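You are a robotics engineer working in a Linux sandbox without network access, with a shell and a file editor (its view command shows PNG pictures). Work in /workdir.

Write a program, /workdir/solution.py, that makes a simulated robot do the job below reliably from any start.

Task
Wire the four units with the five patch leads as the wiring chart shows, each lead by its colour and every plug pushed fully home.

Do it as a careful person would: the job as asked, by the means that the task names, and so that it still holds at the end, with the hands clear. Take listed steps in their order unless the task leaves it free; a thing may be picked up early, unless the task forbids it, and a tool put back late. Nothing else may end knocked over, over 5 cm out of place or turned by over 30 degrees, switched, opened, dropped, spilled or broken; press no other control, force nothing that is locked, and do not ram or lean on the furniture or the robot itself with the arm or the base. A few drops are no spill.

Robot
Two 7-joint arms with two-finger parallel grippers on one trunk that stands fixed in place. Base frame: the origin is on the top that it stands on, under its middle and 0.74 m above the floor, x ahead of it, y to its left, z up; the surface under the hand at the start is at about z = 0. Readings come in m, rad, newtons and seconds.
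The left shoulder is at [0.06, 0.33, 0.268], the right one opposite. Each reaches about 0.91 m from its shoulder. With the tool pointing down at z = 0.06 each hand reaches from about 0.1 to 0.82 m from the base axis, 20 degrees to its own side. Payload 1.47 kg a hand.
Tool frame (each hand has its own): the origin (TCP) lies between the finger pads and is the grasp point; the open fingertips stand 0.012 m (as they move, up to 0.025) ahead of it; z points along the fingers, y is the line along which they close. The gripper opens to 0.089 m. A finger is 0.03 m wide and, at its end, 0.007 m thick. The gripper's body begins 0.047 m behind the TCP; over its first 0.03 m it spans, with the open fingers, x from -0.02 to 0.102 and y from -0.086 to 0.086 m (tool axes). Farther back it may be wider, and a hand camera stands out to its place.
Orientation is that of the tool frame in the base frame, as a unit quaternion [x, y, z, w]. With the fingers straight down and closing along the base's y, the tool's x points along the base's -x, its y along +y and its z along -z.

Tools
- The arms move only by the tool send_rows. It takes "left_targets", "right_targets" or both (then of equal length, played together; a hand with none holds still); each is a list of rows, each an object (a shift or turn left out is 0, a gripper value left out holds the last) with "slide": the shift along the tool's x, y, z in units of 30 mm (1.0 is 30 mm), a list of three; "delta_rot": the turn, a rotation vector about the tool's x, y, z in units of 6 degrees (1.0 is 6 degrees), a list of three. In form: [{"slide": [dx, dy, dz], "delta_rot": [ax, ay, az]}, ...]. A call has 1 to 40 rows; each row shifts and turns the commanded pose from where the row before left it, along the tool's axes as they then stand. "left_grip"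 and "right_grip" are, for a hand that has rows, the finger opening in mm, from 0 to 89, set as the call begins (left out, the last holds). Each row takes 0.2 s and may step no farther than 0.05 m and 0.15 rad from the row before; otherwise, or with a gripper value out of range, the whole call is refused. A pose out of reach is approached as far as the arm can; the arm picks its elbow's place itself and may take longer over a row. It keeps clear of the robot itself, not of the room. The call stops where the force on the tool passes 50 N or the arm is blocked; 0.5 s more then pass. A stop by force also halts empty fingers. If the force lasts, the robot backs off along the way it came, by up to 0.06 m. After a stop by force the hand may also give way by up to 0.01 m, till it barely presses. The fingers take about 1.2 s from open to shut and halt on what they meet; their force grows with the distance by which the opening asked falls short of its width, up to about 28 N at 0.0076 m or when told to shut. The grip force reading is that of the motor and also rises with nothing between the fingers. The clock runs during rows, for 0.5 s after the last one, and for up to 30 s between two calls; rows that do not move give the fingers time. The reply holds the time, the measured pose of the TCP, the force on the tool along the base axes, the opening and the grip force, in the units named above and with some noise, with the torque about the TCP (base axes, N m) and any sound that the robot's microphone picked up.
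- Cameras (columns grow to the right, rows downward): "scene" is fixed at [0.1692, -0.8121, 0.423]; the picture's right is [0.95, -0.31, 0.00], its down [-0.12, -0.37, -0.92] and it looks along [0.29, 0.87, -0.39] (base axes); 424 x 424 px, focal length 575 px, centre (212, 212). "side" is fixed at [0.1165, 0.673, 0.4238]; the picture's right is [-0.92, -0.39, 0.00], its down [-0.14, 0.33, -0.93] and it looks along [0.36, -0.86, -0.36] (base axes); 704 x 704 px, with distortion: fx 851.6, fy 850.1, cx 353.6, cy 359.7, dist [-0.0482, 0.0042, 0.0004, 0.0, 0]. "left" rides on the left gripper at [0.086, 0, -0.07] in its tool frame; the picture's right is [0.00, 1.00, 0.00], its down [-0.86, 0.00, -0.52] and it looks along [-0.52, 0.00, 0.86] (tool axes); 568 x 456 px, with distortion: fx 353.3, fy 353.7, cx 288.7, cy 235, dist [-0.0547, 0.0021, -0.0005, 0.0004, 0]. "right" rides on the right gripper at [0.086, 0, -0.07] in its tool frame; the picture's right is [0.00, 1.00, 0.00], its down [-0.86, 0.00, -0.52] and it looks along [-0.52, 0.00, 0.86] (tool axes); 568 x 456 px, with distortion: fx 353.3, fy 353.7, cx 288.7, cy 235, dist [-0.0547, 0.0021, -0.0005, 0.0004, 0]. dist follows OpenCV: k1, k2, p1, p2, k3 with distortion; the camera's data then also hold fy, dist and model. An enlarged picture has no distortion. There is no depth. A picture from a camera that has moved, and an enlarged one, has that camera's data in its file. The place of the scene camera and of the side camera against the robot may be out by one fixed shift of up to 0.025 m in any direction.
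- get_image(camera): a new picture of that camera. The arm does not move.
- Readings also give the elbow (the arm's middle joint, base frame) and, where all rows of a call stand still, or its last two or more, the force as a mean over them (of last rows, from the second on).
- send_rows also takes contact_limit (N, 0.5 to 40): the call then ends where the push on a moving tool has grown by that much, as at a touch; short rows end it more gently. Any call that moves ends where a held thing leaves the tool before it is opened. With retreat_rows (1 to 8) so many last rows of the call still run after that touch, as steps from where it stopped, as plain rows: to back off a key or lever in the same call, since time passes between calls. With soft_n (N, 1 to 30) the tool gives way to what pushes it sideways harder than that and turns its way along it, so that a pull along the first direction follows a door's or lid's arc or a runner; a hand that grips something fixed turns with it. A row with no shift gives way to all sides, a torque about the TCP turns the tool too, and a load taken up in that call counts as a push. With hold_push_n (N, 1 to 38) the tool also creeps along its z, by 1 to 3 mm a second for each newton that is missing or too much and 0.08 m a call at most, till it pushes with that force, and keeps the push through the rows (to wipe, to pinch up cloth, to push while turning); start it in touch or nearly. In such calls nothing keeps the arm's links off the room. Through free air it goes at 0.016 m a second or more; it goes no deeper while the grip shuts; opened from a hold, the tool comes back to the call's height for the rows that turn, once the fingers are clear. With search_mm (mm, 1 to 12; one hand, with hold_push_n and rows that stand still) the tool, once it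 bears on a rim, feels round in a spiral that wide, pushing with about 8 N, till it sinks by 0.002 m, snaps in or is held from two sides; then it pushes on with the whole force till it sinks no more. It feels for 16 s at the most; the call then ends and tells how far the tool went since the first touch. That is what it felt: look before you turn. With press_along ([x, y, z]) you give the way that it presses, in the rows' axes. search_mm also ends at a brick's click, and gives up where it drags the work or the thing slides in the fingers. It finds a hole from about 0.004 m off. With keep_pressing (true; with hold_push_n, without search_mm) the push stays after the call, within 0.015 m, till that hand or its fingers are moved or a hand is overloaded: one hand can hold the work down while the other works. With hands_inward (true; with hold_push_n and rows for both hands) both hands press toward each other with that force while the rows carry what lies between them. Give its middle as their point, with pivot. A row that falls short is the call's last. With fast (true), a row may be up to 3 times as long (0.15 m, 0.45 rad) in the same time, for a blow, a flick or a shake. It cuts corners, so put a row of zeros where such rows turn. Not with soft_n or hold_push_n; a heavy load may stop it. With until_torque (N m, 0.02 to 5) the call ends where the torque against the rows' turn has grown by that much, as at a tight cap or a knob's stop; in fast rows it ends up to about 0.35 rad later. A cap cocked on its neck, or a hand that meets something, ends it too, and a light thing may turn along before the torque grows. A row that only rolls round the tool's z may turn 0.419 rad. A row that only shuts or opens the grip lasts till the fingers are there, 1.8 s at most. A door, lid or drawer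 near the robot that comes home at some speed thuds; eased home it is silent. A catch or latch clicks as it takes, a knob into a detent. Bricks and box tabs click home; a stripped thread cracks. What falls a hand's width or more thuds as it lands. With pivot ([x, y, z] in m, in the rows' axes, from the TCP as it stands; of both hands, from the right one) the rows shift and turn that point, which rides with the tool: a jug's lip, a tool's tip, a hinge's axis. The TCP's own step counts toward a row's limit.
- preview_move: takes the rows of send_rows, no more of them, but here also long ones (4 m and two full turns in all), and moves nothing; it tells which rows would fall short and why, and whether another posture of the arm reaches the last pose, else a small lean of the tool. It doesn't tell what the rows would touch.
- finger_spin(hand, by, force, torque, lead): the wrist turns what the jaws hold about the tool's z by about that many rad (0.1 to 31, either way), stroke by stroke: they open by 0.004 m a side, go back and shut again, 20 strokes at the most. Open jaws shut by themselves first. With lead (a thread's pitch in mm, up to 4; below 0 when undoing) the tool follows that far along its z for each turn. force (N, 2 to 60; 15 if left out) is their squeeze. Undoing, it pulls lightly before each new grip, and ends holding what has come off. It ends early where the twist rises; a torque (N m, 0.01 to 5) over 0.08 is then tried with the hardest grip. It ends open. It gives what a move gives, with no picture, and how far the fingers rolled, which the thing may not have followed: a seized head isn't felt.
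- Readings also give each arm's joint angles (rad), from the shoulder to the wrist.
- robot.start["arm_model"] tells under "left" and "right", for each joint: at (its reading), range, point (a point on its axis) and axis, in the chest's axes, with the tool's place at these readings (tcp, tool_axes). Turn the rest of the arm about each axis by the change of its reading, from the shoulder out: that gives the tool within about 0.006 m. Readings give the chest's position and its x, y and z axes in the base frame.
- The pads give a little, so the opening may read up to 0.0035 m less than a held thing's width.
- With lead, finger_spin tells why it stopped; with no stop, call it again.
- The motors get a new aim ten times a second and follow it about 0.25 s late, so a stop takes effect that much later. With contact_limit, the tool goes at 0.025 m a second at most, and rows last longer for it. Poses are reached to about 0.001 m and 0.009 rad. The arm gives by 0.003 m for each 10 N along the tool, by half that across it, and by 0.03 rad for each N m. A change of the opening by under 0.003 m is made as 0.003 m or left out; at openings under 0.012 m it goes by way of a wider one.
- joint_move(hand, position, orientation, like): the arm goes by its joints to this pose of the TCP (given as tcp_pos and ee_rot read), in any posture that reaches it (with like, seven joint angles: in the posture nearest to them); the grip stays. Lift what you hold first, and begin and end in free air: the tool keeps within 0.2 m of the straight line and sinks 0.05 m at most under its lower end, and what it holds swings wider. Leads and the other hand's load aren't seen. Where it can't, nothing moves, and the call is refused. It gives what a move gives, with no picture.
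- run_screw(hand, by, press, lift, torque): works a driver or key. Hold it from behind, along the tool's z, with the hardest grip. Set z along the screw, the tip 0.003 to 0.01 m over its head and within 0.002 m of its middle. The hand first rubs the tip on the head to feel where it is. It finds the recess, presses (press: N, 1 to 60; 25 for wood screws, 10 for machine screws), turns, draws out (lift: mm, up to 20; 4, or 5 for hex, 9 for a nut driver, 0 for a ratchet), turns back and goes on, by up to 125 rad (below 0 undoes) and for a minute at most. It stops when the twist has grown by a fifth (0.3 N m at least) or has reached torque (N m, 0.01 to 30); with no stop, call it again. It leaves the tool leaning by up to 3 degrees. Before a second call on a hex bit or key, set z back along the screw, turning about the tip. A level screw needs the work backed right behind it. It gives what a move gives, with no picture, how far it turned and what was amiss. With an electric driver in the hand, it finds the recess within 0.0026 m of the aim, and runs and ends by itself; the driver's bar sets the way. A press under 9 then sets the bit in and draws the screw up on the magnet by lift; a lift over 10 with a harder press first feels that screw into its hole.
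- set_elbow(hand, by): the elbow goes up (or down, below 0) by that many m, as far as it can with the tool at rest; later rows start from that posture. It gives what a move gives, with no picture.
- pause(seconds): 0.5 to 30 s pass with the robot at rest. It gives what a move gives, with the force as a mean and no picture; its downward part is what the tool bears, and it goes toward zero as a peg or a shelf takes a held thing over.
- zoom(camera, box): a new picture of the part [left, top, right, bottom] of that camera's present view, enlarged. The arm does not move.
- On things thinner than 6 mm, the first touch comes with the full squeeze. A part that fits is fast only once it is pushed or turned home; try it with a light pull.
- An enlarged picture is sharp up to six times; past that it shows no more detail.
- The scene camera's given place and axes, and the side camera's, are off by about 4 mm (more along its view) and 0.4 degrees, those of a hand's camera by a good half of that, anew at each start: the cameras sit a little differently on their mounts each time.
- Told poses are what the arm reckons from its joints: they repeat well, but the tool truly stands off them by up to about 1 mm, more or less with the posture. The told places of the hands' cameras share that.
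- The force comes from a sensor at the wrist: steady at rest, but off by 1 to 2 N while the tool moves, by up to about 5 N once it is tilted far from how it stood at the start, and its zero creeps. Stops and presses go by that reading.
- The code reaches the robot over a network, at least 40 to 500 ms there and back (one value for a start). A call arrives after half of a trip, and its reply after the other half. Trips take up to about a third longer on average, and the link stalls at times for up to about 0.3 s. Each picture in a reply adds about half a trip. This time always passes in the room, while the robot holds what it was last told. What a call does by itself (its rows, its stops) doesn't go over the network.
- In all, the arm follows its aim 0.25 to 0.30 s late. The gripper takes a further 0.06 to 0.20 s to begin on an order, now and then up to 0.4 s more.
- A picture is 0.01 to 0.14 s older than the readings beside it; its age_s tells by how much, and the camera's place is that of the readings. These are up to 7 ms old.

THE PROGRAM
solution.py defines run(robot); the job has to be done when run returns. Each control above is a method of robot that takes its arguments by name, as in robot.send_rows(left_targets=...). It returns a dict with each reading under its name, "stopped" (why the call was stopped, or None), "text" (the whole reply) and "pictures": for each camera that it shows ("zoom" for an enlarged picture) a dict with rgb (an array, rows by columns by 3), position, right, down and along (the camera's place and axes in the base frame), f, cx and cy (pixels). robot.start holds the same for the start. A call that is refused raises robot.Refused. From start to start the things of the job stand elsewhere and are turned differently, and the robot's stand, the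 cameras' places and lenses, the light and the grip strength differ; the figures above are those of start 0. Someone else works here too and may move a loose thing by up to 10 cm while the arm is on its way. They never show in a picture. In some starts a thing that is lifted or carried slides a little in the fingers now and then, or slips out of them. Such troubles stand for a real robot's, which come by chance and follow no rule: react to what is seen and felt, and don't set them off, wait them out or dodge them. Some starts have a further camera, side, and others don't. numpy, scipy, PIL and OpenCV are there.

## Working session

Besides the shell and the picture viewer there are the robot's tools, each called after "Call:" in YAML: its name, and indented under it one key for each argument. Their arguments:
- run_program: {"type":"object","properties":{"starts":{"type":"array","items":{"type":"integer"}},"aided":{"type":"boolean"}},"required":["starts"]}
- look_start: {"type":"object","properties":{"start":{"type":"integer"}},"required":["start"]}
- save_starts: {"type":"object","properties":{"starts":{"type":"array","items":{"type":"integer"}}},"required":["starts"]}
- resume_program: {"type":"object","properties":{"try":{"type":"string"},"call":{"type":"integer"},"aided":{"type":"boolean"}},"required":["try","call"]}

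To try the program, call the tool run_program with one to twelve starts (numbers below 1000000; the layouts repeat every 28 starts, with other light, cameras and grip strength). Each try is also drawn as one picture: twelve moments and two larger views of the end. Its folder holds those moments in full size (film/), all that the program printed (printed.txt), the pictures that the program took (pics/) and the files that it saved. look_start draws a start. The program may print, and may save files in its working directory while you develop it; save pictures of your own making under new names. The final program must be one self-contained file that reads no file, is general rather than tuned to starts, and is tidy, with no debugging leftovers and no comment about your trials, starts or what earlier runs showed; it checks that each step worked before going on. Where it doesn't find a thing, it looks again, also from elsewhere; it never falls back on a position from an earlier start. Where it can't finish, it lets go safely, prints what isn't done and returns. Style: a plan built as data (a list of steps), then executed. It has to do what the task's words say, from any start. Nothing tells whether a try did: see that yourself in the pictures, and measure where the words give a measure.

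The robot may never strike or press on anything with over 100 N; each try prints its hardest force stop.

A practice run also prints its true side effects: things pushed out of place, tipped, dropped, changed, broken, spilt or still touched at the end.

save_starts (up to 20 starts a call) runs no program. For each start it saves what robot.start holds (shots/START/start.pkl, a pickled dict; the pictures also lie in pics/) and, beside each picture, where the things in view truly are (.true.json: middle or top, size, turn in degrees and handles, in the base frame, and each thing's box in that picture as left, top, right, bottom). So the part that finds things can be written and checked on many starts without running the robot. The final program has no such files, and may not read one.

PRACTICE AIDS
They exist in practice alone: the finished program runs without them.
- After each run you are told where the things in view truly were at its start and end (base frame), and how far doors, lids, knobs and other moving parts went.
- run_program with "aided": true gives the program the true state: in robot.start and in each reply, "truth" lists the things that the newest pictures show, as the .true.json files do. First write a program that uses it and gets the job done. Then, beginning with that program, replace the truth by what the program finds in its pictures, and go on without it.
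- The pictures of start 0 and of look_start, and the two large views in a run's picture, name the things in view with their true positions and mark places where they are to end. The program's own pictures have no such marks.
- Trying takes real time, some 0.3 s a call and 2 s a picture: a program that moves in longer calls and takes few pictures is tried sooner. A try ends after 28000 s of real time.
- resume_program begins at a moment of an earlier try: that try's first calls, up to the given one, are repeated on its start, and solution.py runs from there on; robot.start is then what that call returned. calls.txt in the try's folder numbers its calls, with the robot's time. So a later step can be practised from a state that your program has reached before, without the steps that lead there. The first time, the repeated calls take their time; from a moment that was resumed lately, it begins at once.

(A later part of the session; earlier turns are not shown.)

```bash
cd /workdir && cat build.sh && wc -l src/*.py && cat src/10_vision.py src/20_find.py
```

```text
#!/bin/bash
# build.sh dev [extra.py] | final
cd /workdir
if [ "$1" = final ]; then cat src/*.py | grep -v '#DBG' > solution.py; else cat src/*.py $2 tmp/hook.py > solution.py; fi
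python3 -c "import ast;ast.parse(open('solution.py').read())" && wc -l solution.py
  293 src/10_vision.py
  346 src/20_find.py
  157 src/30_arms.py
  143 src/35_grasp.py
  664 src/40_job.py
   51 src/90_main.py
 1654 total
"""Wire the four units with the five patch leads as the wiring chart shows.

The hands' cameras find the sockets, read the chart and find the plugs. From these a plan is built, one
step for each lead. Each plug is taken from above, measured in the fingers, pushed home and checked.
"""
import copy
import itertools
from collections import Counter, deque
from dataclasses import dataclass, field, replace
from functools import partial

import cv2
import numpy as np
from scipy.ndimage import gaussian_filter1d, map_coordinates
from scipy.optimize import least_squares
from scipy.signal import find_peaks
from scipy.spatial.transform import Rotation

MM = 1e-3
DEG = np.pi / 180
UP = np.array([0.0, 0.0, 1.0])
SIDE = {"left": 1, "right": -1}

# The labels of pixels: a lead's colour (by its hue in degrees), dark, plain or hidden.
HUES = {"red": (-14, 10), "orange": (15, 36), "yellow": (44, 66), "green": (115, 160), "blue": (205, 240)}
COLOURS = list(HUES)
DARK = len(COLOURS)
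PLAIN = DARK + 1
HIDDEN = -1

# A lead. A plug's frame lies in the middle of its body, with x along the pin.
BODY_HALF = np.array([13.0, 7.0, 7.0]) * MM
BODY_ROUND = 2.5 * MM
BODY_DIAGONAL = 19.5 * MM
PIN_LENGTH = 14 * MM
BOOT_END = -23 * MM
BOOT_RADII = (4.45 * MM, 2.8 * MM)
CORD_RADIUS = 2 * MM
CORD_LENGTH = 0.36

# The units.
SOCKET_HEIGHT = 36 * MM
RING_RADIUS = 2.5 * MM
UNIT_HEIGHT = 58 * MM
UNIT_DEPTH = 75 * MM
UNIT_MARGIN = 31 * MM

# The gripper, in the tool frame.
CAMERA_MOUNT = np.array([0.0854, 0.0, -0.0696])
CAMERA_AXES = np.array([[0.0, 1.0, 0.0], [-0.8561, 0.0, -0.5168], [-0.5168, 0.0, 0.8561]])
FINGER_HALF = 15 * MM
OPEN_TIP = 11.3 * MM
SHUT_TIP = 25.2 * MM


class Trouble(Exception):
    """A step did not work."""


# ---------------------------------------------------------------- geometry

def unit(v):
    return v / np.linalg.norm(v, axis=-1, keepdims=True)


def wrap(angle):
    return (angle + np.pi) % (2 * np.pi) - np.pi


def turn(axis, angle):
    return Rotation.from_euler(axis, angle).as_matrix()


def heading(yaw):
    return np.stack([np.cos(yaw), np.sin(yaw), np.zeros_like(yaw)], -1)


def grid(*axes):
    return np.stack(np.meshgrid(*axes, indexing="ij"), -1).reshape(-1, len(axes))


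def apart(a, b):
    """The level distance between points."""
    return np.linalg.norm((np.asarray(a) - b)[..., :2], axis=-1)


@dataclass(eq=False)
class Pose:
    p: np.ndarray
    R: np.ndarray

    def __matmul__(self, other):
        return Pose(self.p + self.R @ other.p, self.R @ other.R)

    def inverse(self):
        return Pose(-self.R.T @ self.p, self.R.T)

    def apply(self, points):
        return np.asarray(points) @ self.R.T + self.p

    def shifted(self, shift):
        return Pose(self.p + shift, self.R)

    def at_height(self, z):
        return self.shifted((z - self.p[2]) * UP)

    def level(self):
        return level_pose(self.p, self.yaw)

    def nudged(self, change):
        """This pose, shifted and turned along its own axes."""
        return self @ Pose(np.asarray(change[:3], float), Rotation.from_rotvec(change[3:]).as_matrix())

    @property
    def yaw(self):
        return np.arctan2(-self.R[0, 1], self.R[1, 1])

    @property
    def tilt(self):
        """Of a tool: how far its fingers lean forward."""
        return np.arctan2(self.R[:, 2] @ heading(self.yaw), -self.R[2, 2])


def level_pose(p, yaw):
    return Pose(np.array(p, float), turn("z", yaw))


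def tool_pose(p, yaw=0.0, tilt=0.0):
    """The tool pointing down with its camera behind it, headed along yaw, its fingers leaning forward by tilt."""
    return Pose(np.array(p, float), turn("z", yaw) @ turn("y", np.pi - tilt))


def body_points():
    around = np.unique(unit(grid(*[np.linspace(0, 1, 3)] * 3)[1:]).round(6), axis=0)
    corner = BODY_HALF - BODY_ROUND + BODY_ROUND * around
    return np.vstack([corner * signs for signs in itertools.product((-1, 1), repeat=3)])


def ring_points(x, radius, count=16):
    angle = np.arange(count) * 2 * np.pi / count
    return np.c_[np.full(count, x), radius * np.cos(angle), radius * np.sin(angle)]


BODY = body_points()
ROLLED_BODY = BODY @ turn("x", 45 * DEG)
BOOT = np.vstack([ring_points(-BODY_HALF[0], BOOT_RADII[0]), ring_points(BOOT_END, BOOT_RADII[1])])
PIN_TIP = np.array([BODY_HALF[0] + PIN_LENGTH, 0, 0])


# ---------------------------------------------------------------- pictures

def table_colour(rgb):
    pixels = rgb.reshape(-1, 3)[::7].astype(np.float32)
    high, low = pixels.max(1), pixels.min(1)
    pale = (high - low < 0.36 * high) & (high > 0.5 * np.percentile(high, 95))
    return np.median(pixels[pale] if pale.any() else pixels, axis=0) + 1e-3


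def sample(image, pixels):
    if image.ndim == 3:
        return np.stack([sample(image[..., channel], pixels) for channel in range(3)], -1)
    return map_coordinates(image, [pixels[..., 1], pixels[..., 0]], order=1, mode="nearest")


def disc(radius):
    return cv2.getStructuringElement(cv2.MORPH_ELLIPSE, (2 * radius + 1,) * 2)


class View:
    """A picture from a hand's camera, balanced on the table's colour, with a label for each pixel."""

    def __init__(self, picture, tcp, mount, white=None):
        u, _, vt = np.linalg.svd(np.array([picture[axis] for axis in ("right", "down", "along")], float))
        self.R = u @ vt
        self.tool = Pose(np.array(tcp, float), self.R.T @ CAMERA_AXES)
        self.p = self.tool.apply(mount)
        self.f = np.array([picture["f"], picture.get("fy", picture["f"])], float)
        self.centre = np.array([picture["cx"], picture["cy"]], float)
        self.dist = np.array(picture.get("dist", np.zeros(5)), float)
        self.white = table_colour(picture["rgb"]) if white is None else white
        self.rgb = cv2.GaussianBlur((picture["rgb"] / self.white).astype(np.float32), (0, 0), 0.6)
        hue, saturation, self.value = cv2.split(cv2.cvtColor(self.rgb, cv2.COLOR_RGB2HSV))
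        self.paleness = self.rgb.min(2)
        hue = (hue + 60) % 360 - 60
        vivid = (saturation > 0.42) & (self.value * saturation > 0.17)
        self.labels = np.where(self.value < 0.42, DARK, PLAIN).astype(np.int8)
        for index, (low, high) in enumerate(HUES.values()):
            self.labels[vivid & (hue > low) & (hue < high)] = index

    def project(self, points):
        local = (np.asarray(points) - self.p) @ self.R.T
        xy = np.clip(local[..., :2] / np.maximum(local[..., 2:], 1e-3), -1.5, 1.5)
        x, y = xy[..., 0], xy[..., 1]
        k1, k2, p1, p2, k3 = self.dist
        r2 = x * x + y * y
        radial = 1 + r2 * (k1 + r2 * (k2 + r2 * k3))
        bent = np.stack([x * radial + 2 * p1 * x * y + p2 * (r2 + 2 * x * x),
                         y * radial + p1 * (r2 + 2 * y * y) + 2 * p2 * x * y], -1)
        return bent * self.f + self.centre

    def back_project(self, pixels, z):
        """The points at this height that these pixels show."""
        matrix = np.array([[self.f[0], 0, self.centre[0]], [0, self.f[1], self.centre[1]], [0, 0, 1]])
        xy = cv2.undistortPoints(np.asarray(pixels, float).reshape(-1, 1, 2), matrix, self.dist)[:, 0]
        rays = np.c_[xy, np.ones(len(xy))] @ self.R
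        return self.p + rays * (z - self.p[2]) / np.minimum(rays[:, 2:], -1e-3)

    def scale(self, point):
        """Pixels per metre at that point."""
        return self.f[0] / max((point - self.p) @ self.R[2], 0.01)

    def label_of(self, pixels):
        u, v = np.rint(pixels[..., 0]).astype(int), np.rint(pixels[..., 1]).astype(int)
        height, width = self.labels.shape
        inside = (u >= 0) & (u < width) & (v >= 0) & (v < height)
        return np.where(inside, self.labels[np.clip(v, 0, height - 1), np.clip(u, 0, width - 1)], HIDDEN)

    def label_at(self, points):
        return self.label_of(self.project(points))

    def mask(self, colour):
        """The pixels of this colour, without the thin fringes where two other colours meet."""
        return cv2.morphologyEx((self.labels == COLOURS.index(colour)).astype(np.uint8), cv2.MORPH_OPEN, disc(1))

    def without(self, pixels):
        view = copy.copy(self)
        view.labels = np.where(pixels, HIDDEN, self.labels).astype(np.int8)
        return view

    def only(self, colour):
        """This view without what the other leads cover."""
        others = cv2.dilate(sum(self.mask(other) for other in COLOURS if other != colour), disc(1))
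        return self.without((others > 0) & (self.labels != COLOURS.index(colour)))

    def hull(self, points):
        return cv2.convexHull(self.project(points).astype(np.float32))

    def covered(self, points):
        """The pixels that the convex solid with these corners covers."""
        corners = np.rint(self.hull(points)).astype(np.int32)
        return cv2.fillConvexPoly(np.zeros(self.labels.shape, np.uint8), corners, 1) > 0

    def hide(self, points):
        self.labels[self.covered(points)] = HIDDEN

    def hide_fingers(self, opening):
        tip = SHUT_TIP if opening < 0.06 else OPEN_TIP + 2 * MM
        across = (-FINGER_HALF - MM, FINGER_HALF + MM)
        for side in (-1, 1):
            pad = grid(across, side * (opening / 2 + np.array([-MM, 15 * MM])), (tip + MM, tip - 42 * MM))
            link = grid(across, side * (opening / 2 + np.array([0, 55 * MM])), [tip - 70 * MM])
            self.hide(self.tool.apply(pad))
            self.hide(self.tool.apply(np.vstack([pad[1::2], link])))


def share(views, points, labels, unseen=0.0):
    """The part of these points (along the last axis but one) that shows any of the labels, where they are seen."""
    found = np.array([view.label_at(points) for view in views])
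    seen = (found != HIDDEN).sum((0, -1))
    return np.where(seen > points.shape[-2] / 2, np.isin(found, labels).sum((0, -1)) / np.maximum(seen, 1), unseen)


def find_mount(pictures, opening):
    """Where a camera truly sits on its gripper, from the outlines of the open fingers in its pictures; or None."""
    picture = dict(pictures[0], rgb=np.max([each["rgb"] for each in pictures], axis=0))
    picture.update(zip(("right", "down", "along"), CAMERA_AXES))
    view = View(picture, np.zeros(3), CAMERA_MOUNT)
    marks = []
    for side in (-1, 1):
        y = side * opening / 2
        marks += [([x, y, OPEN_TIP], [1, 0, 0], [0, 0, 1]) for x in np.linspace(-9, 10, 12) * MM]
        marks += [([-FINGER_HALF, y, z], [0, 0, 1], [-1, 0, 0]) for z in np.linspace(-18, 6, 16) * MM]
        marks += [([FINGER_HALF, y + side * out, OPEN_TIP], [0, 1, 0], [1, 0, 1])
                  for out in np.linspace(3.4, 5.6, 6) * MM]
    points, along, outward = (np.array(column, float) for column in zip(*marks))
    shift = np.zeros(3)
    for reach in (24, 8, 3):
        pixels = view.project(points - shift)
        normals = unit(view.project(points - shift + along * MM) - pixels)[:, ::-1] * [-1, 1]
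        normals *= np.sign(((view.project(points - shift + outward * MM) - pixels) * normals).sum(1))[:, None]
        lines = pixels[:, None] + np.arange(-reach - 3, reach + 3.1, 0.25)[:, None] * normals[:, None]
        profiles = sample(view.value, lines)
        on_finger = np.maximum.accumulate(profiles, 1)[:, :-22] < 0.42
        rise = gaussian_filter1d(profiles, 3, axis=1, order=1)[:, 11:-11] * on_finger
        found = rise.max(1) > 0.012
        if found.mean() < 0.5:
            return None
        edges = lines[np.arange(len(lines)), rise.argmax(1) + 11]
        fit = least_squares(lambda x: ((view.project(points - x * MM) - edges) * normals).sum(1)[found],
                            shift / MM, loss="cauchy", f_scale=0.5)
        shift = fit.x * MM
    return CAMERA_MOUNT + shift if np.median(abs(fit.fun)) < 0.7 else None


# ---------------------------------------------------------------- the units and the chart

@dataclass
class Rack:
    """The row of units: its sockets from left to right, and the way into them."""
    sockets: np.ndarray
    yaw: float

    def seat(self, socket):
        """The pose of a plug that is home in this socket."""
        return level_pose(self.sockets[socket] - BODY_HALF[0] * heading(self.yaw), self.yaw)

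    def depth(self, points):
        """How far these points lie beyond the units' faces."""
        return (points - self.sockets.mean(0)) @ heading(self.yaw)

    def bench(self):
        """Spots on the table before the units where a plug may be laid."""
        length = apart(self.sockets[0], self.sockets[-1])
        spots = grid(np.arange(-0.28, -0.055, 0.01), np.arange(-0.07, length + 0.06, 0.01), [BODY_HALF[2]])
        return level_pose(self.sockets[-1] * [1, 1, 0], self.yaw).apply(spots)

    def solid(self, count=2):
        length = apart(self.sockets[0], self.sockets[-1])
        box = grid(np.linspace(0, UNIT_DEPTH, 2 + count // 8), np.linspace(-UNIT_MARGIN, length + UNIT_MARGIN, count),
                   (0, UNIT_HEIGHT))
        return level_pose(self.sockets[-1] * [1, 1, 0], self.yaw).apply(box)


def ring_scores(view, centres):
    """How much a socket, a pale ring round a dark hole, stands out at each of these places."""
    ring, hole, face = (sample(view.paleness, view.project(centres[:, None] + ring_points(0, radius, count)))
                        for radius, count in ((RING_RADIUS, 16), (0.8 * MM, 4), (4.6 * MM, 16)))
    ring = ring.reshape(-1, 8, 2).mean(2)
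    around = np.maximum(hole.max(1), 0.7 * face.mean(1))
    return (ring.min(1) + ring.mean(1)) / 2 - around - 1.5 * face.std(1)


def best_ring(view, near, reach):
    """The best socket within reach of a point, at that point's height, and its score."""
    for step, span in ((0.5 * MM, reach), (0.1 * MM, 0.5 * MM)):
        offsets = np.arange(-span, span + step / 2, step)
        centres = near + grid(offsets, offsets, [0])
        scores = ring_scores(view, centres)
        near = centres[scores.argmax()]
    return near, scores.max()


def find_rings(view):
    """Places at the sockets' height where the view shows something like a socket."""
    hollow = cv2.GaussianBlur(cv2.morphologyEx(view.paleness, cv2.MORPH_BLACKHAT, np.ones((7, 7))), (0, 0), 1.2)
    peaks = (hollow == cv2.dilate(hollow, np.ones((5, 5)))) & (hollow > 0.03) & (view.labels != HIDDEN)
    places = view.back_project(np.argwhere(peaks)[:, ::-1], SOCKET_HEIGHT)
    places = places[apart(places, view.p) < 0.33]
    rings = [best_ring(view, place, 1.5 * MM) for place in places[ring_scores(view, places) > -0.1]]
    return [place for place, score in rings if score > 0.04]


def crossing(eyes, targets):
    """The point nearest to the lines of sight from these eyes to these targets."""
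< truncated lines 368-369 >
...* rays[:, None, :]
    return np.linalg.solve(across.sum(0), (across @ eyes[:, :, None]).sum(0))[:, 0]


def find_rack(views, count):
    """The straight row of that many sockets, each seen in two views or more; or None."""
    rings = sorted(((place, view.p) for view in views for place in find_rings(view)), key=lambda ring: -ring[0][1])
    if len(rings) < 2 * count:
        return None
    places, eyes = (np.array(column) for column in zip(*rings))
    rows = {tuple(np.flatnonzero(abs((places - place) @ heading(yaw)) < 3 * MM))
            for place in places for yaw in np.arange(-8, 8.1, 0.25) * DEG}
    for row in map(np.array, sorted(rows, key=len, reverse=True)):
        groups = np.split(row, np.flatnonzero(np.diff(places[row, 1]) < -9 * MM) + 1)
        groups = [group for group in groups if np.ptp(eyes[group, 1]) > 0.03]
        if len(groups) != count:
            continue
        sockets = np.array([crossing(eyes[group], places[group]) for group in groups])
        if np.diff(sockets[:, 1]).max() < -0.025 and abs(sockets[:, 2] - SOCKET_HEIGHT).max() < 10 * MM:
            slope, offset = np.polyfit(sockets[:, 1], sockets[:, 0], 1)
            y = sockets[:, 1]
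            return Rack(np.c_[offset + slope * y, y, np.full(count, SOCKET_HEIGHT)], -np.arctan(slope))
    return None


def chart_colours(view):
    """The colours of the lines that leave the chart's terminals, from left to right; none if in doubt."""
    votes = Counter()
    for row in view.labels[:, ::-1]:
        runs = [(label, len(list(run))) for label, run in itertools.groupby(row)]
        lines = tuple(COLOURS[label] for label, length in runs if 0 <= label < DARK and length <= 9)
        if sorted(lines) == sorted(COLOURS * 2):
            votes[lines] += 1
    if not votes or max(votes.values()) < max(4, 0.7 * votes.total()):
        return ()
    return votes.most_common(1)[0][0]


# ---------------------------------------------------------------- plugs and cords

ON_BODY = grid((-10, -5, 0, 5, 10), (-4.5, 0, 4.5), [2]) * MM
ON_BOOT = grid((-16.5, -19, -21), (-1.5, 1.5), [0.5]) * MM
ON_CORD = grid((-27, -31), [0], [-0.5]) * MM
BESIDE = np.vstack([grid((-9, 0, 9), (-13.5, 13.5), [0]), grid([20], (-4, 4), [0]), grid([-21], (-8, 8), [0])]) * MM
AROUND = grid(np.arange(-120, 61, 2), np.arange(-50, 51, 2), [0]) * MM
HEIGHTS = np.arange(-10, 51, 2.5) * MM
LYING = np.array([4 * MM, 4 * MM, 0.7 * MM, 5 * DEG, 4 * DEG, 12 * DEG])
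SEATED = np.array([4 * MM, 1 * MM, 0.3 * MM, 5 * DEG, 0.5 * DEG, 0.5 * DEG])


def outline(view, pose, shape, count):
    """Points of a convex shape on its outline in the view, with the outward normals in the picture."""
    pixels = view.project(pose.apply(shape))
    start = cv2.convexHull(pixels.astype(np.float32), returnPoints=False)[:, 0]
    end = np.roll(start, -1)
    edges = pixels[end] - pixels[start]
    lengths = np.linalg.norm(edges, axis=1) + 1e-9
    along = (np.arange(count) + 0.5) / count * lengths.sum()
    k = np.searchsorted(np.cumsum(lengths), along)
    part = (1 - (np.cumsum(lengths)[k] - along) / lengths[k])[:, None]
    points = shape[start[k]] * (1 - part) + shape[end[k]] * part
    normals = edges[k][:, ::-1] * [1, -1] / lengths[k][:, None]
    outward = ((pixels[start[k]] - pixels.mean(0)) * normals).sum(1) > 0
    return points, np.where(outward[:, None], normals, -normals)


def match_edges(view, pose, shape, label, others, reach, count):
    """Where the outline of a shape truly lies: the nearest step, along each normal, from its label to any other.
    Returns the shape's points, the normals, the edges found, and how many points could be seen at all."""
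    points, normals = outline(view, pose, shape, count)
    pixels = view.project(pose.apply(points))
    scale = view.scale(pose.p)
    hull = view.hull(pose.apply(others))
    free = np.array([cv2.pointPolygonTest(hull, (float(u), float(v)), True) < -0.3 * MM * scale for u, v in pixels])
    free &= view.label_of(pixels) != HIDDEN
    points, normals, pixels = points[free], normals[free], pixels[free]
    step = max(0.25, 0.04 * MM * scale)
    rim = int(max(1.5, 0.7 * MM * scale) / step)
    half = int(reach * scale / step) + rim
    offsets = np.arange(-half, half + 1) * step
    lines = pixels[:, None] + offsets[:, None] * normals[:, None]
    labels = view.label_of(lines)
    total = np.cumsum(np.where(labels == HIDDEN, 0.5, labels == label), axis=1)
    contrast = (2 * total[:, rim:-rim] - total[:, :-2 * rim] - total[:, 2 * rim:]) / rim
    best = np.argmax(contrast - 0.3 * abs(offsets[rim:-rim]) / (reach * scale), axis=1)
    rows = np.arange(len(best))
    found = contrast[rows, best] > 0.7
    colours = sample(view.rgb, lines[rows[:, None], best[:, None] + np.arange(2 * rim + 1)])
    change = colours[:, -1:] - colours[:, :1]
    beyond = ((colours - colours[:, :1]) * change).sum(2) / ((change * change).sum(2) + 1e-6)
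    middle = offsets[best] + step * ((1 - np.clip(beyond, 0, 1)).sum(1) - 0.5)
    edges = pixels + middle[:, None] * normals
    return points[found], normals[found], edges[found], len(found)


def fit_outlines(views, colour, body, guess, freedom):
    """Lay the outlines of a plug's body and boot on the views. freedom is how far each of the guess's
    six coordinates may be out. Returns the pose and the share of the body's outline that agrees with it."""
    change = np.zeros(6)
    for reach in np.array([4, 2, 1.2]) * MM:
        pose = guess.nudged(change * freedom)
        bodies = [(view, *match_edges(view, pose, body, COLOURS.index(colour), BOOT, reach, 60)) for view in views]
        boots = [(view, *match_edges(view, pose, BOOT, DARK, body * 0.9, reach, 20)) for view in views]

        def misses(x, matches):
            trial = guess.nudged(x * freedom)
            return np.concatenate([((view.project(trial.apply(points)) - edges) * normals).sum(1) / view.scale(pose.p)
                                   for view, points, normals, edges, _ in matches])

        def residuals(x):
            miss = misses(x, bodies + boots) / (0.25 * reach)
            return np.r_[np.sign(miss) * np.sqrt(np.log1p(miss ** 2)), x]

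        change = least_squares(residuals, change, max_nfev=12).x
    agreement = (abs(misses(change, bodies)) < 0.9 * MM).sum() / max(30, sum(match[-1] for match in bodies))
    return guess.nudged(change * freedom), agreement


def fit_plug(views, colour, guess, freedom):
    """The pose of a plug near this guess, flat or rolled onto an edge by its cord, and how well the views agree."""
    views = [view for view in views if (view.label_at(guess.apply(ON_BODY)) != HIDDEN).mean() > 0.3]
    if not views:
        return guess, 0.0
    flat = fit_outlines(views, colour, BODY, guess, freedom)
    if flat[1] > 0.85:
        return flat
    rolled = fit_outlines(views, colour, ROLLED_BODY, guess.at_height(max(guess.p[2], BODY_DIAGONAL / 2)), freedom)
    return rolled if rolled[1] > max(0.6, flat[1] + 0.15) else flat


def plug_scores(views, colour, places, yaws):
    """How well a plug lying flat at each place, with each yaw, explains the views."""
    label = COLOURS.index(colour)

    def part(marks, wanted, unseen):
        turned = np.array([marks @ turn("z", yaw).T for yaw in yaws])
        return share(views, places[:, None, None] + turned, wanted, unseen)

    return (0.5 * part(ON_BODY, label, 0) + 0.35 * part(ON_BOOT, DARK, 0.5) + 0.15 * part(ON_CORD, label, 0.5)
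            - 0.5 * part(BESIDE, label, 0.2))


def has_tail(views, colour, plug, unseen):
    """Whether the views show a boot or a cord behind this plug, as they don't behind other things of its colour."""
    boot, cord = share(views, plug.apply(ON_BOOT), DARK, unseen), share(views, plug.apply(ON_CORD), COLOURS.index(colour))
    return max(boot, cord) > 0.4


def find_plugs(views, colour, rack):
    """The loose plugs of this colour in the views, the clearest first."""
    views = [view.only(colour) for view in views]
    places = []
    for view in views:
        size = max(3, round(8 * MM * view.f[0] / view.p[2]))
        own, seen = (cv2.blur(pixels.astype(np.float32), (size, size))
                     for pixels in (view.labels == COLOURS.index(colour), view.labels != HIDDEN))
        dense = own > np.maximum(0.75 * seen, 0.3)
        if dense.any():
            places.append(view.back_project(np.argwhere(dense)[::3, ::-1], BODY_HALF[2]))
    if not places:
        return []
    places = np.unique(np.rint(np.vstack(places)[:, :2] / (3 * MM)), axis=0) * 3 * MM
    places = np.c_[places, np.full(len(places), BODY_HALF[2])]
    beside = abs(places[:, 1] - np.clip(places[:, 1], *rack.sockets[[-1, 0], 1])) > UNIT_MARGIN + 4 * MM
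    places = places[(rack.depth(places) < UNIT_DEPTH * beside) & (apart(places, rack.sockets.mean(0)) < 0.5)]
    yaws = np.arange(-180, 180, 12) * DEG
    scores = plug_scores(views, colour, places, yaws)
    plugs = {}
    for _ in range(4):
        if not scores.size or scores.max() < 0.5:
            break
        place, yaw = np.unravel_index(scores.argmax(), scores.shape)
        pose, agreement = fit_plug(views, colour, level_pose(places[place], yaws[yaw]), LYING)
        scores[apart(places, places[place]) < 13 * MM] = 0
        new = all(apart(pose.p, other.p) > 12 * MM for other in plugs)
        if new and agreement > 0.45 and has_tail(views, colour, pose, 0):
            plugs[pose] = agreement
    return sorted(plugs, key=plugs.get, reverse=True)


def cords_near(views, place, plugs):
    """Points of the cords round a level place, in its frame, and their labels: at each spot, the middle of the
    heights at which the views agree on a cord. plugs lists the colours and poses of what is no cord."""
    points = place.at_height(0).apply(AROUND)[:, None] + HEIGHTS[:, None] * UP
    found = []
    for view in sorted(views, key=lambda view: np.linalg.norm(view.p - place.p))[:3]:
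        for colour, plug in plugs:
            solid = view.covered(plug.apply(np.vstack([BODY, BOOT]) * [1.1, 1.25, 1.25]))
            view = view.without(solid & np.isin(view.labels, (COLOURS.index(colour), DARK)))
        found.append(view.label_at(points))
    found = np.array(found)
    cords, labels = [], []
    for label in range(DARK):
        agreed = ((found == label).sum(0) >= 2) & (found < DARK).all(0)
        spots = agreed.sum(1) >= 2
        heights = agreed[spots] @ HEIGHTS / agreed[spots].sum(1)
        cords.append(AROUND[spots] + (np.maximum(heights, CORD_RADIUS) - place.p[2])[:, None] * UP)
        labels += [label] * spots.sum()
    return np.vstack(cords), np.array(labels, int)


def lies_over(view, upper, lower):
    """Whether the view shows the cord of the one colour cutting across that of the other."""
    pieces = view.mask(lower)
    pieces |= cv2.dilate(pieces, disc(7)) & (view.labels == DARK) & ~cv2.dilate(view.mask(upper), disc(3))
    count, index = cv2.connectedComponents(pieces)
    sizes = np.bincount(index[view.mask(lower) > 0], minlength=count)
    long = np.isin(index, np.flatnonzero(sizes > 30))
    bridges = cv2.dilate(view.mask(upper), disc(4)) & cv2.dilate(long.astype(np.uint8), disc(14))
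    return len(np.unique(cv2.connectedComponents(long | bridges)[1][long])) < len(np.unique(index[long]))


def enclosed(views, place, colour):
    """Whether the cord of this colour passes both to the left and to the right of that place."""
    line = grid([0], np.arange(0, 0.2, MM), [0])
    return all(any((view.label_at(place + side * line) == COLOURS.index(colour)).sum() > 2 for view in views)
               for side in (-1, 1))


def rearmost_bend(view, colour, near):
    """The point of this cord that lies farthest back on the table; or None."""
    _, index, boxes, _ = cv2.connectedComponentsWithStats(view.mask(colour))
    long = np.flatnonzero(boxes[1:, 2:4].max(1) > 40) + 1
    if not long.size:
        return None
    points = view.back_project(np.argwhere(np.isin(index, long))[:, ::-1], CORD_RADIUS)
    points = points[apart(points, near) < 0.8 * CORD_LENGTH]
    return np.median(points[points[:, 0] < points[:, 0].min() + 2 * MM], axis=0) if len(points) else None


def measure_held(view, colour, expected, rolled):
    """The pose of the plug in the fingers, from four edges along it: both ends of the boot and of the body."""
    ray = unit(expected.p - view.p)
    onward = unit(np.cross(expected.R[:, 1], -ray))
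    step = 0.05 * MM
    steps = np.arange(-32 * MM, 28 * MM, step)

    def line(aside):
        return view.project(expected.p + aside * expected.R[:, 1] + steps[:, None] * onward)

    def edges(*asides):
        colours = np.mean([sample(view.rgb, line(aside)) for aside in asides], axis=0)
        slope = np.linalg.norm(gaussian_filter1d(colours, 4, axis=0, order=1), axis=1) * MM / step
        return steps[find_peaks(slope, height=0.25, prominence=0.2)[0]]

    def ends(aside, label, near, candidates):
        """The bounds of the stretch with this label, set on the edges near them; NaN if there is no such stretch."""
        inside = view.label_of(line(aside)) == label
        bounds = steps[np.flatnonzero(np.diff(np.r_[False, inside[:-1], False]))].reshape(-1, 2)
        bounds = bounds[np.diff(bounds)[:, 0] > 3 * MM]
        if not len(bounds) or not len(candidates):
            return np.full(2, np.nan)
        bounds = bounds[abs(bounds.mean(1) - near).argmin()]
        misses = abs(candidates - bounds[:, None])
        return np.where(misses.min(1) < 1.2 * MM, candidates[misses.argmin(1)], bounds)

    boot = ends(0, DARK, -10 * MM, edges(-0.6 * MM, 0.6 * MM))
    rears = [ends(aside, COLOURS.index(colour), boot[1] + 5 * MM, edges(aside))[0] for aside in (-5.2 * MM, 5.2 * MM)]
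    rears = [rear for rear in (*rears, np.mean(rears)) if np.isfinite(rear + boot.sum())]
    fronts = [edge for edge in edges(-3.6 * MM, 3.6 * MM) if edge > boot[1] + 10 * MM]
    if not rears or not fronts:
        raise Trouble(f"the {colour} plug is not seen in the fingers")
    if np.ptp(rears) < 0.6 * MM:
        rears = rears[-1:]
    length, _, height = BODY_HALF - BODY_ROUND
    low, high = (-1.2 * MM, 2.8 * MM) if rolled else (-height, height)
    marks = np.array([[BOOT_END, 0, CORD_RADIUS], [-BODY_HALF[0], 0, BOOT_RADII[0]],
                      [-length, 0, low], [length, 0, high]])

    def pose_at(x):
        return expected.nudged([x[0] * MM, 0, x[1] * MM, 0, x[2] * DEG, 0])

    def residuals(x, rear, front):
        rays = pose_at(x).apply(marks) - view.p
        seen = [*boot, rear + BODY_ROUND - 0.1 * MM, front - BODY_ROUND]
        misses = rays @ onward / (rays @ ray) * np.linalg.norm(expected.p - view.p) - seen
        return np.r_[misses / (0.15 * MM), x / [2.5, 0.6, 6]]

    fits = [least_squares(residuals, np.zeros(3), args=pair) for pair in itertools.product(rears, fronts)]
    fit = min(fits, key=lambda each: each.cost)
    if abs(fit.fun[:4]).max() > 5:
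        raise Trouble(f"the {colour} plug lies oddly in the fingers")
    return pose_at(fit.x)
```

```bash
cd /workdir && cat src/30_arms.py src/35_grasp.py src/90_main.py
```

```text
# ---------------------------------------------------------------- the arms

SHOULDER = {hand: np.array([0.06, 0.33 * side, 0.268]) for hand, side in SIDE.items()}
PARK = {hand: tool_pose([0.27, 0.38 * side, 0.25]) for hand, side in SIDE.items()}
POSTURE = [-1.8, 1.45, 2.3, 2.6, -0.85, 1.8, -2.15]
ROLL_LIMIT = 2.97
REACH = (0.22, 0.665)
SAFE_HEIGHT = 0.11


def strain(hand, place, yaw=0.0):
    """How hard it is for this hand to stand over that place with that yaw; over 1, it cannot."""
    way = place - SHOULDER[hand]
    inward = -SIDE[hand] * (wrap(yaw) - np.arctan2(way[1], way[0]))
    radius = np.hypot(way[0], way[1])
    crowded = any(apart(place, PARK[other].p) < 0.15 for other in SIDE if other != hand)
    at_trunk = apart(place, 0.1 * heading(yaw)) < 0.06
    if inward > 32 * DEG or radius < REACH[0] or crowded or at_trunk:
        return np.inf
    return max(radius / REACH[1], 0.99 * (inward > -8 * DEG))


def between(hand, start, goal, stride):
    """Evenly spaced tool poses from start to goal, turning the way round that this hand's wrist allows."""
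    first, last = (np.r_[pose.p, wrap(pose.yaw - SIDE[hand] * 70 * DEG) + SIDE[hand] * 70 * DEG, pose.tilt]
                   for pose in (start, goal))
    count = np.ceil(max(np.linalg.norm((last - first)[:3]) / stride, np.linalg.norm((last - first)[3:]) / 0.11, 1))
    return [tool_pose(each[:3], *each[3:]) for each in np.linspace(first, last, int(count) + 1)[1:]]


class Arms:
    """The two arms with their cameras. One works at a time; the other waits at its side."""

    def __init__(self, robot):
        self.robot = robot
        self.reply = robot.start
        self.hand = None
        self.mounts = {}
        self.whites = {}
        self.heard = Counter()

    def call(self, control, **arguments):
        try:
            reply = getattr(self.robot, control)(**arguments)
        except self.robot.Refused as refusal:
            raise Trouble(f"{control} was refused: {refusal}") from refusal
        self.heard.update(sound for sound in ("snap", "pop") if sound in (reply.get("heard") or ""))
        return reply

    def reading(self, name):
        return np.array(self.reply[f"{self.hand}_{name}"], float)

    @property
    def pose(self):
        return Pose(self.reading("tcp_pos"), Rotation.from_quat(self.reading("ee_rot")).as_matrix())

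    @property
    def force(self):
        return self.reading("ft_force")

    @property
    def width(self):
        return float(self.reading("width"))

    def follow(self, poses, rest=0, grip=None, **options):
        """Send the rows that lead through these poses, then rest. Returns why they stopped, if they did."""
        steps = [before.inverse() @ after for before, after in zip([self.pose] + poses, poses)]
        rows = [{"slide": (step.p / (30 * MM)).tolist(),
                 "delta_rot": (Rotation.from_matrix(step.R).as_rotvec() / (6 * DEG)).tolist()} for step in steps]
        rows += [{}] * rest
        if grip is not None:
            options[f"{self.hand}_grip"] = grip / MM
        for first in range(0, len(rows), 40):
            self.reply = self.call("send_rows", **{f"{self.hand}_targets": rows[first:first + 40]}, **options)
            if self.reply["stopped"]:
                break
        return self.reply["stopped"]

    def move(self, *way, stride=0.04, **options):
        poses = [self.pose]
        for goal in way:
            poses += between(self.hand, poses[-1], goal, stride)
        return self.follow(poses[1:], **options)

    def slide(self, shift, stride=2 * MM, **options):
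        count = max(1, int(np.ceil(np.linalg.norm(shift) / stride)))
        return self.follow([self.pose.shifted(shift * (k + 1) / count) for k in range(count)], **options)

    def grip(self, opening):
        self.follow([], rest=1, grip=opening)
        return self.width

    def fly(self, goal, grip=None):
        """Go to this pose through the free air above the work; if the arm falls short, again from its side."""
        for afresh in (False, True):
            self.use(self.hand, afresh)
            ends = [pose.at_height(SAFE_HEIGHT) for pose in (self.pose, goal) if pose.p[2] < SAFE_HEIGHT - MM]
            stopped = self.move(*ends, goal, rest=2, grip=grip)
            if not stopped and self.miss(goal) > 3 * MM:
                stopped = self.move(goal, rest=2)
            if stopped:
                break
            if self.miss(goal) < 6 * MM:
                return
        raise Trouble(f"the {self.hand} hand did not get to {goal.p.round(2)}: {stopped or 'it fell short'}")

    def miss(self, goal):
        error = self.pose.inverse() @ goal
        return np.linalg.norm(error.p) + 0.1 * Rotation.from_matrix(error.R).magnitude()

    def park(self):
        """Take the working hand to its side, in the posture from which it reaches the whole row."""
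        if self.hand is None:
            return
        goal = PARK[self.hand]
        self.move(self.pose.at_height(max(self.pose.p[2], SAFE_HEIGHT)), goal)
        if self.miss(goal) > 0.01:
            self.move(goal.shifted([0.15, -0.15 * SIDE[self.hand], 0]), goal)
        if self.miss(goal) > 0.01 or abs(self.reading("joint angles") - POSTURE).max() > 0.8:
            self.reply = self.call("joint_move", hand=self.hand, position=goal.p.tolist(),
                                   orientation=Rotation.from_matrix(goal.R).as_quat().tolist(), like=POSTURE)
        self.hand = None

    def use(self, hand, afresh=False):
        """Make this the working hand. One whose joints have run up to their limits starts afresh from its side."""
        if afresh or hand != self.hand or abs(self.reading("joint angles")[::2]).max() > ROLL_LIMIT:
            self.park()
            self.hand = hand

    def picture(self):
        return self.call("get_image", camera=self.hand)["pictures"][self.hand]

    def calibrate(self, hand):
        """Find where this hand's camera sits, from pictures of the open fingers before different backgrounds."""
        self.use(hand)
        self.use(hand, afresh=True)
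        if self.width < 0.085:
            self.follow([], rest=8, grip=0.089)
        pictures = []
        for shift in ([0, 0, 0], [-0.04, -0.12, 0], [0.05, -0.2, -0.05], [0, -0.06, -0.08]):
            self.fly(PARK[hand].shifted(np.array(shift) * [1, SIDE[hand], 1]))
            pictures.append(self.picture())
            if len(pictures) > 1 and (mount := find_mount(pictures, self.width)) is not None:
                self.mounts[hand] = mount
                return
        raise Trouble(f"the {hand} camera does not show the fingers clearly")

    def look(self):
        view = View(self.picture(), self.pose.p, self.mounts[self.hand])
        self.whites[self.hand] = view.white
        view.hide_fingers(self.width)
        return view

    def look_between_fingers(self):
        picture = self.call("zoom", camera=self.hand, box=[189, 230, 389, 430])["pictures"]["zoom"]
        return View(picture, self.pose.p, self.mounts[self.hand], self.whites[self.hand])


# ---------------------------------------------------------------- grasps

OPENING = 22 * MM
NARROW = 17.5 * MM
SLIT = 12.5 * MM
WIDE = 50 * MM
LOW_TIP = 1.5 * MM
HIGH_TIP = 5 * MM
SWEEP_TIP = 15.5 * MM
TOOL_ON_PLUG = turn("y", np.pi)

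# The fingers from above: half their length, how far they reach beyond the opening, and from what height up.
FOOTPRINT = np.array([[15, 7, 0], [10, 14, 9], [14, 26, 46]]) * MM
PLUG_MARKS = np.vstack([grid(np.linspace(-13, 13, 7), (-7, 0, 7), [6]), grid((-16, -20, -23), (-3.5, 3.5), [3]),
                        grid((17, 22, 27), (-1.7, 1.7), [2])]) * MM
SEATED_MARKS = np.vstack([PLUG_MARKS, grid((-27, -31, -35, -39), (-2, 2), [0]) * MM])


@dataclass(frozen=True)
class Grasp:
    """How the fingers come to a plug: they go down at the entry, measured from their place on the plug,
    and then go level. To sweep cords off the plug they do so shut, just above it; else open and low.
    Far enough back they take the cord, which may lie aside. barred: another cord crosses behind them."""
    setback: float = 6 * MM
    opening: float = OPENING
    tip: float = LOW_TIP
    entry: tuple = (0, 0)
    sweep: bool = False
    aside: float = 0.0
    barred: bool = False

    @property
    def stations(self):
        """Where the fingertips stand in the plug's frame, and the opening: at the entry, in place, and down."""
        opening, tip = (0, SWEEP_TIP) if self.sweep else (self.opening, self.tip)
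        place = np.array([-self.setback, self.aside, -BODY_HALF[2]])
        return ((place + [*self.entry, tip], opening), (place + tip * UP, opening),
                (place + self.tip * UP, self.opening))

    @property
    def whole(self):
        """Whether the plug can be pushed home in this grasp."""
        return 4 * MM <= self.setback <= 14 * MM

    @property
    def by_cord(self):
        return self.setback > FINGER_HALF - BOOT_END

    def holds(self, width):
        """Whether fingers that have shut to this width hold what they should, and nothing else."""
        if self.by_cord:
            return 2 * MM < width < 2 * CORD_RADIUS + MM
        return -1.5 * MM < width - 2 * BODY_HALF[1] < 0.35 * MM or abs(width - BODY_DIAGONAL) < 0.7 * MM

    @property
    def manner(self):
        return self.by_cord and self.setback, self.sweep, *np.sign(self.entry)


def body_grasps():
    slides = [((along * MM, 0), False) for along in (0, 34)]
    sweeps = [(tuple(entry), True) for entry in grid((0, -26, 24), (0, -12, 12, -22, 22)) * MM]
    return [Grasp(setback * MM, opening, tip, *approach) for setback, opening, tip, approach in
            itertools.product((6, 10, 4, 14, 22, -10, -20), (OPENING, NARROW), (LOW_TIP, HIGH_TIP), slides + sweeps)]


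def trail(points):
    """From points of a lead in its plug's frame: how far aside the cord lies, as a function of x."""
    def aside(x, bend):
        return bend * np.minimum(x - BOOT_END, 0) ** 2

    x, y, _ = points[points[:, 0] > -0.1].T
    bend = max(np.linspace(-8, 8, 81), key=lambda each: (abs(y - aside(x, each)) < 2.5 * MM).sum() - abs(each))
    return partial(aside, bend=bend)


def possible_grasps(own, others, height):
    """The grasps on a plug at this height and on its cord, among these points of its own cord and of others."""
    aside = trail(own)
    crossings = others[abs(others[:, 1] - aside(others[:, 0])) < 5 * MM, 0]
    grasps = body_grasps()
    for setback, opening in itertools.product(np.array([44, 56, 68, 80]) * MM, (NARROW, SLIT)):
        pinched = (abs(own[:, 0] + setback) < FINGER_HALF) & (abs(own[:, 1] - aside(-setback)) < 4 * MM)
        if pinched.sum() > 8:
            grasps.append(Grasp(setback, opening, LOW_TIP + BODY_HALF[2] - height, aside=aside(-setback)))
    return [replace(grasp, barred=(abs(crossings + grasp.setback + 0.04) < 0.03).sum() > 2) for grasp in grasps]


def tool_at(plug, tips):
    """The tool's pose with its fingertips at this point of a plug's frame, leaning as the plug does."""
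    tilt = np.clip(np.arcsin(plug.R[2, 0]), -15 * DEG, 15 * DEG)
    tool = tool_pose(plug.p, plug.yaw, tilt)
    place = tool.apply(TOOL_ON_PLUG @ tips)
    place[2] = max(place[2], LOW_TIP + FINGER_HALF * np.sin(abs(tilt)))
    return Pose(place - SHUT_TIP * tool.R[:, 2], tool.R)


def room(points, tips, opening):
    """The level room that each point has from fingers that have come down to there; below 0, they meet."""
    along, aside, above = (points - tips).T
    gaps = [np.where(above > height, np.maximum(abs(along) - length, abs(aside) - opening / 2 - reach), np.inf)
            for length, reach, height in FOOTPRINT]
    return np.min(gaps, axis=0)


def hazard(grasp, own, others, loose, fixed):
    """What speaks against a grasp, among these points of the lead's own cord, of other cords,
    of loose plugs and of what cannot give way."""
    entry, place, down = grasp.stations
    cords = np.vstack([own[abs(own[:, 1] - grasp.aside) > min(grasp.opening / 2 - MM, BODY_HALF[1])], others])
    way = (entry, ((entry[0] + place[0]) / 2, entry[1]), down)
    if any((room(fixed, *station) < 1.5 * MM).any() for station in way):
        return np.inf
    total = (0.3 * grasp.sweep + 0.4 * (not grasp.sweep and any(grasp.entry)) + 3 * np.hypot(*grasp.entry)
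             + 9 * (OPENING - grasp.opening) + 0.03 * (grasp.tip > LOW_TIP)
             + 8 * min(abs(grasp.setback - Grasp.setback), 0.02) + 2 * grasp.setback * grasp.by_cord)
    descents = [(cords, *entry)] + [(cords[cords[:, 2] < place[0][2]], *down)] * grasp.sweep
    for points, tips, opening in descents:
        met = room(points, tips, opening) < MM
        caught = met & (abs(points[:, 1] - tips[1]) < (opening or NARROW) / 2 + MM)
        total += 1.5 * min(caught.sum() / 12, 1) + 0.4 * min(met.sum() / 24, 1)
        total += 3 * (room(loose, tips, opening) < MM).any()
    return total + 0.2 * (room(loose, *down) < 2.5 * MM).any()


def cord_path(start, end):
    """About where a lead's cord lies between two plugs: a curve of the cord's length that leaves both straight."""
    t = np.linspace(0, 1, 40)[:, None]
    a, b = (plug.apply([BOOT_END, 0, 0]) for plug in (start, end))
    for pull in np.arange(0.02, 0.26, 0.01):
        path = ((1 - t) ** 3 * a + 3 * t * (1 - t) ** 2 * (a - pull * start.R[:, 0])
                + 3 * t ** 2 * (1 - t) * (b - pull * end.R[:, 0]) + t ** 3 * b)
        if np.linalg.norm(np.diff(path, axis=0), axis=1).sum() > CORD_LENGTH:
            break
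    return np.vstack([start.p, path, end.p])


def within(loop, places):
    """How far these places lie inside a closed path, seen from above; below 0, they lie outside."""
    outline = (loop[:, :2] / MM).astype(np.float32)
    return np.array([cv2.pointPolygonTest(outline, (x / MM, y / MM), True) for x, y, _ in places]) * MM


# ---------------------------------------------------------------- the plan

MOST_STEPS = 100


def make_plan():
    return [Step("calibrate", "right", vital=True),
            Step("calibrate", "left", vital=True),
            Step("find_units", vital=True),
            Step("read_chart", vital=True),
            Step("find_leads", vital=True),
            Step("check", allowed=4)]


def execute(job, plan):
    """Work through the steps. One that fails is tried again; only a vital one that keeps failing ends the job.
    Where a plug is heard to come out, the seated ones are checked at once."""
    steps = deque(plan)
    done = 0
    while steps and done < MOST_STEPS:
        step = steps.popleft()
        if step.tries == step.allowed:
            if step.vital:
                return
            continue
        step.tries += 1
        done += 1
        print('==', step.action, step.subject if isinstance(step.subject, str) or step.action == 'set_aside' else '', step.tries, job.arms.reply['time_s'])  #DBG
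        try:
            steps.extendleft(reversed(getattr(job, step.action)(step) or []))
            step.troubles = 0
        except Trouble as trouble:
            step.troubles += 1
            print(f"{step.action}: {trouble}")
            job.let_go()
            steps.appendleft(step)
        if job.arms.heard.pop("pop", 0):
            steps.appendleft(Step("check", list(job.seated)))


def run(robot):
    job = Job(robot)
    execute(job, make_plan())
    execute(job, [Step("retire")])
    if not job.wiring:
        print("Not done: no lead is plugged in.")
    for socket, colour in enumerate(job.wiring):
        if socket not in job.seated:
            print(f"Not done: the {colour} plug in socket {socket + 1} from the left.")
```

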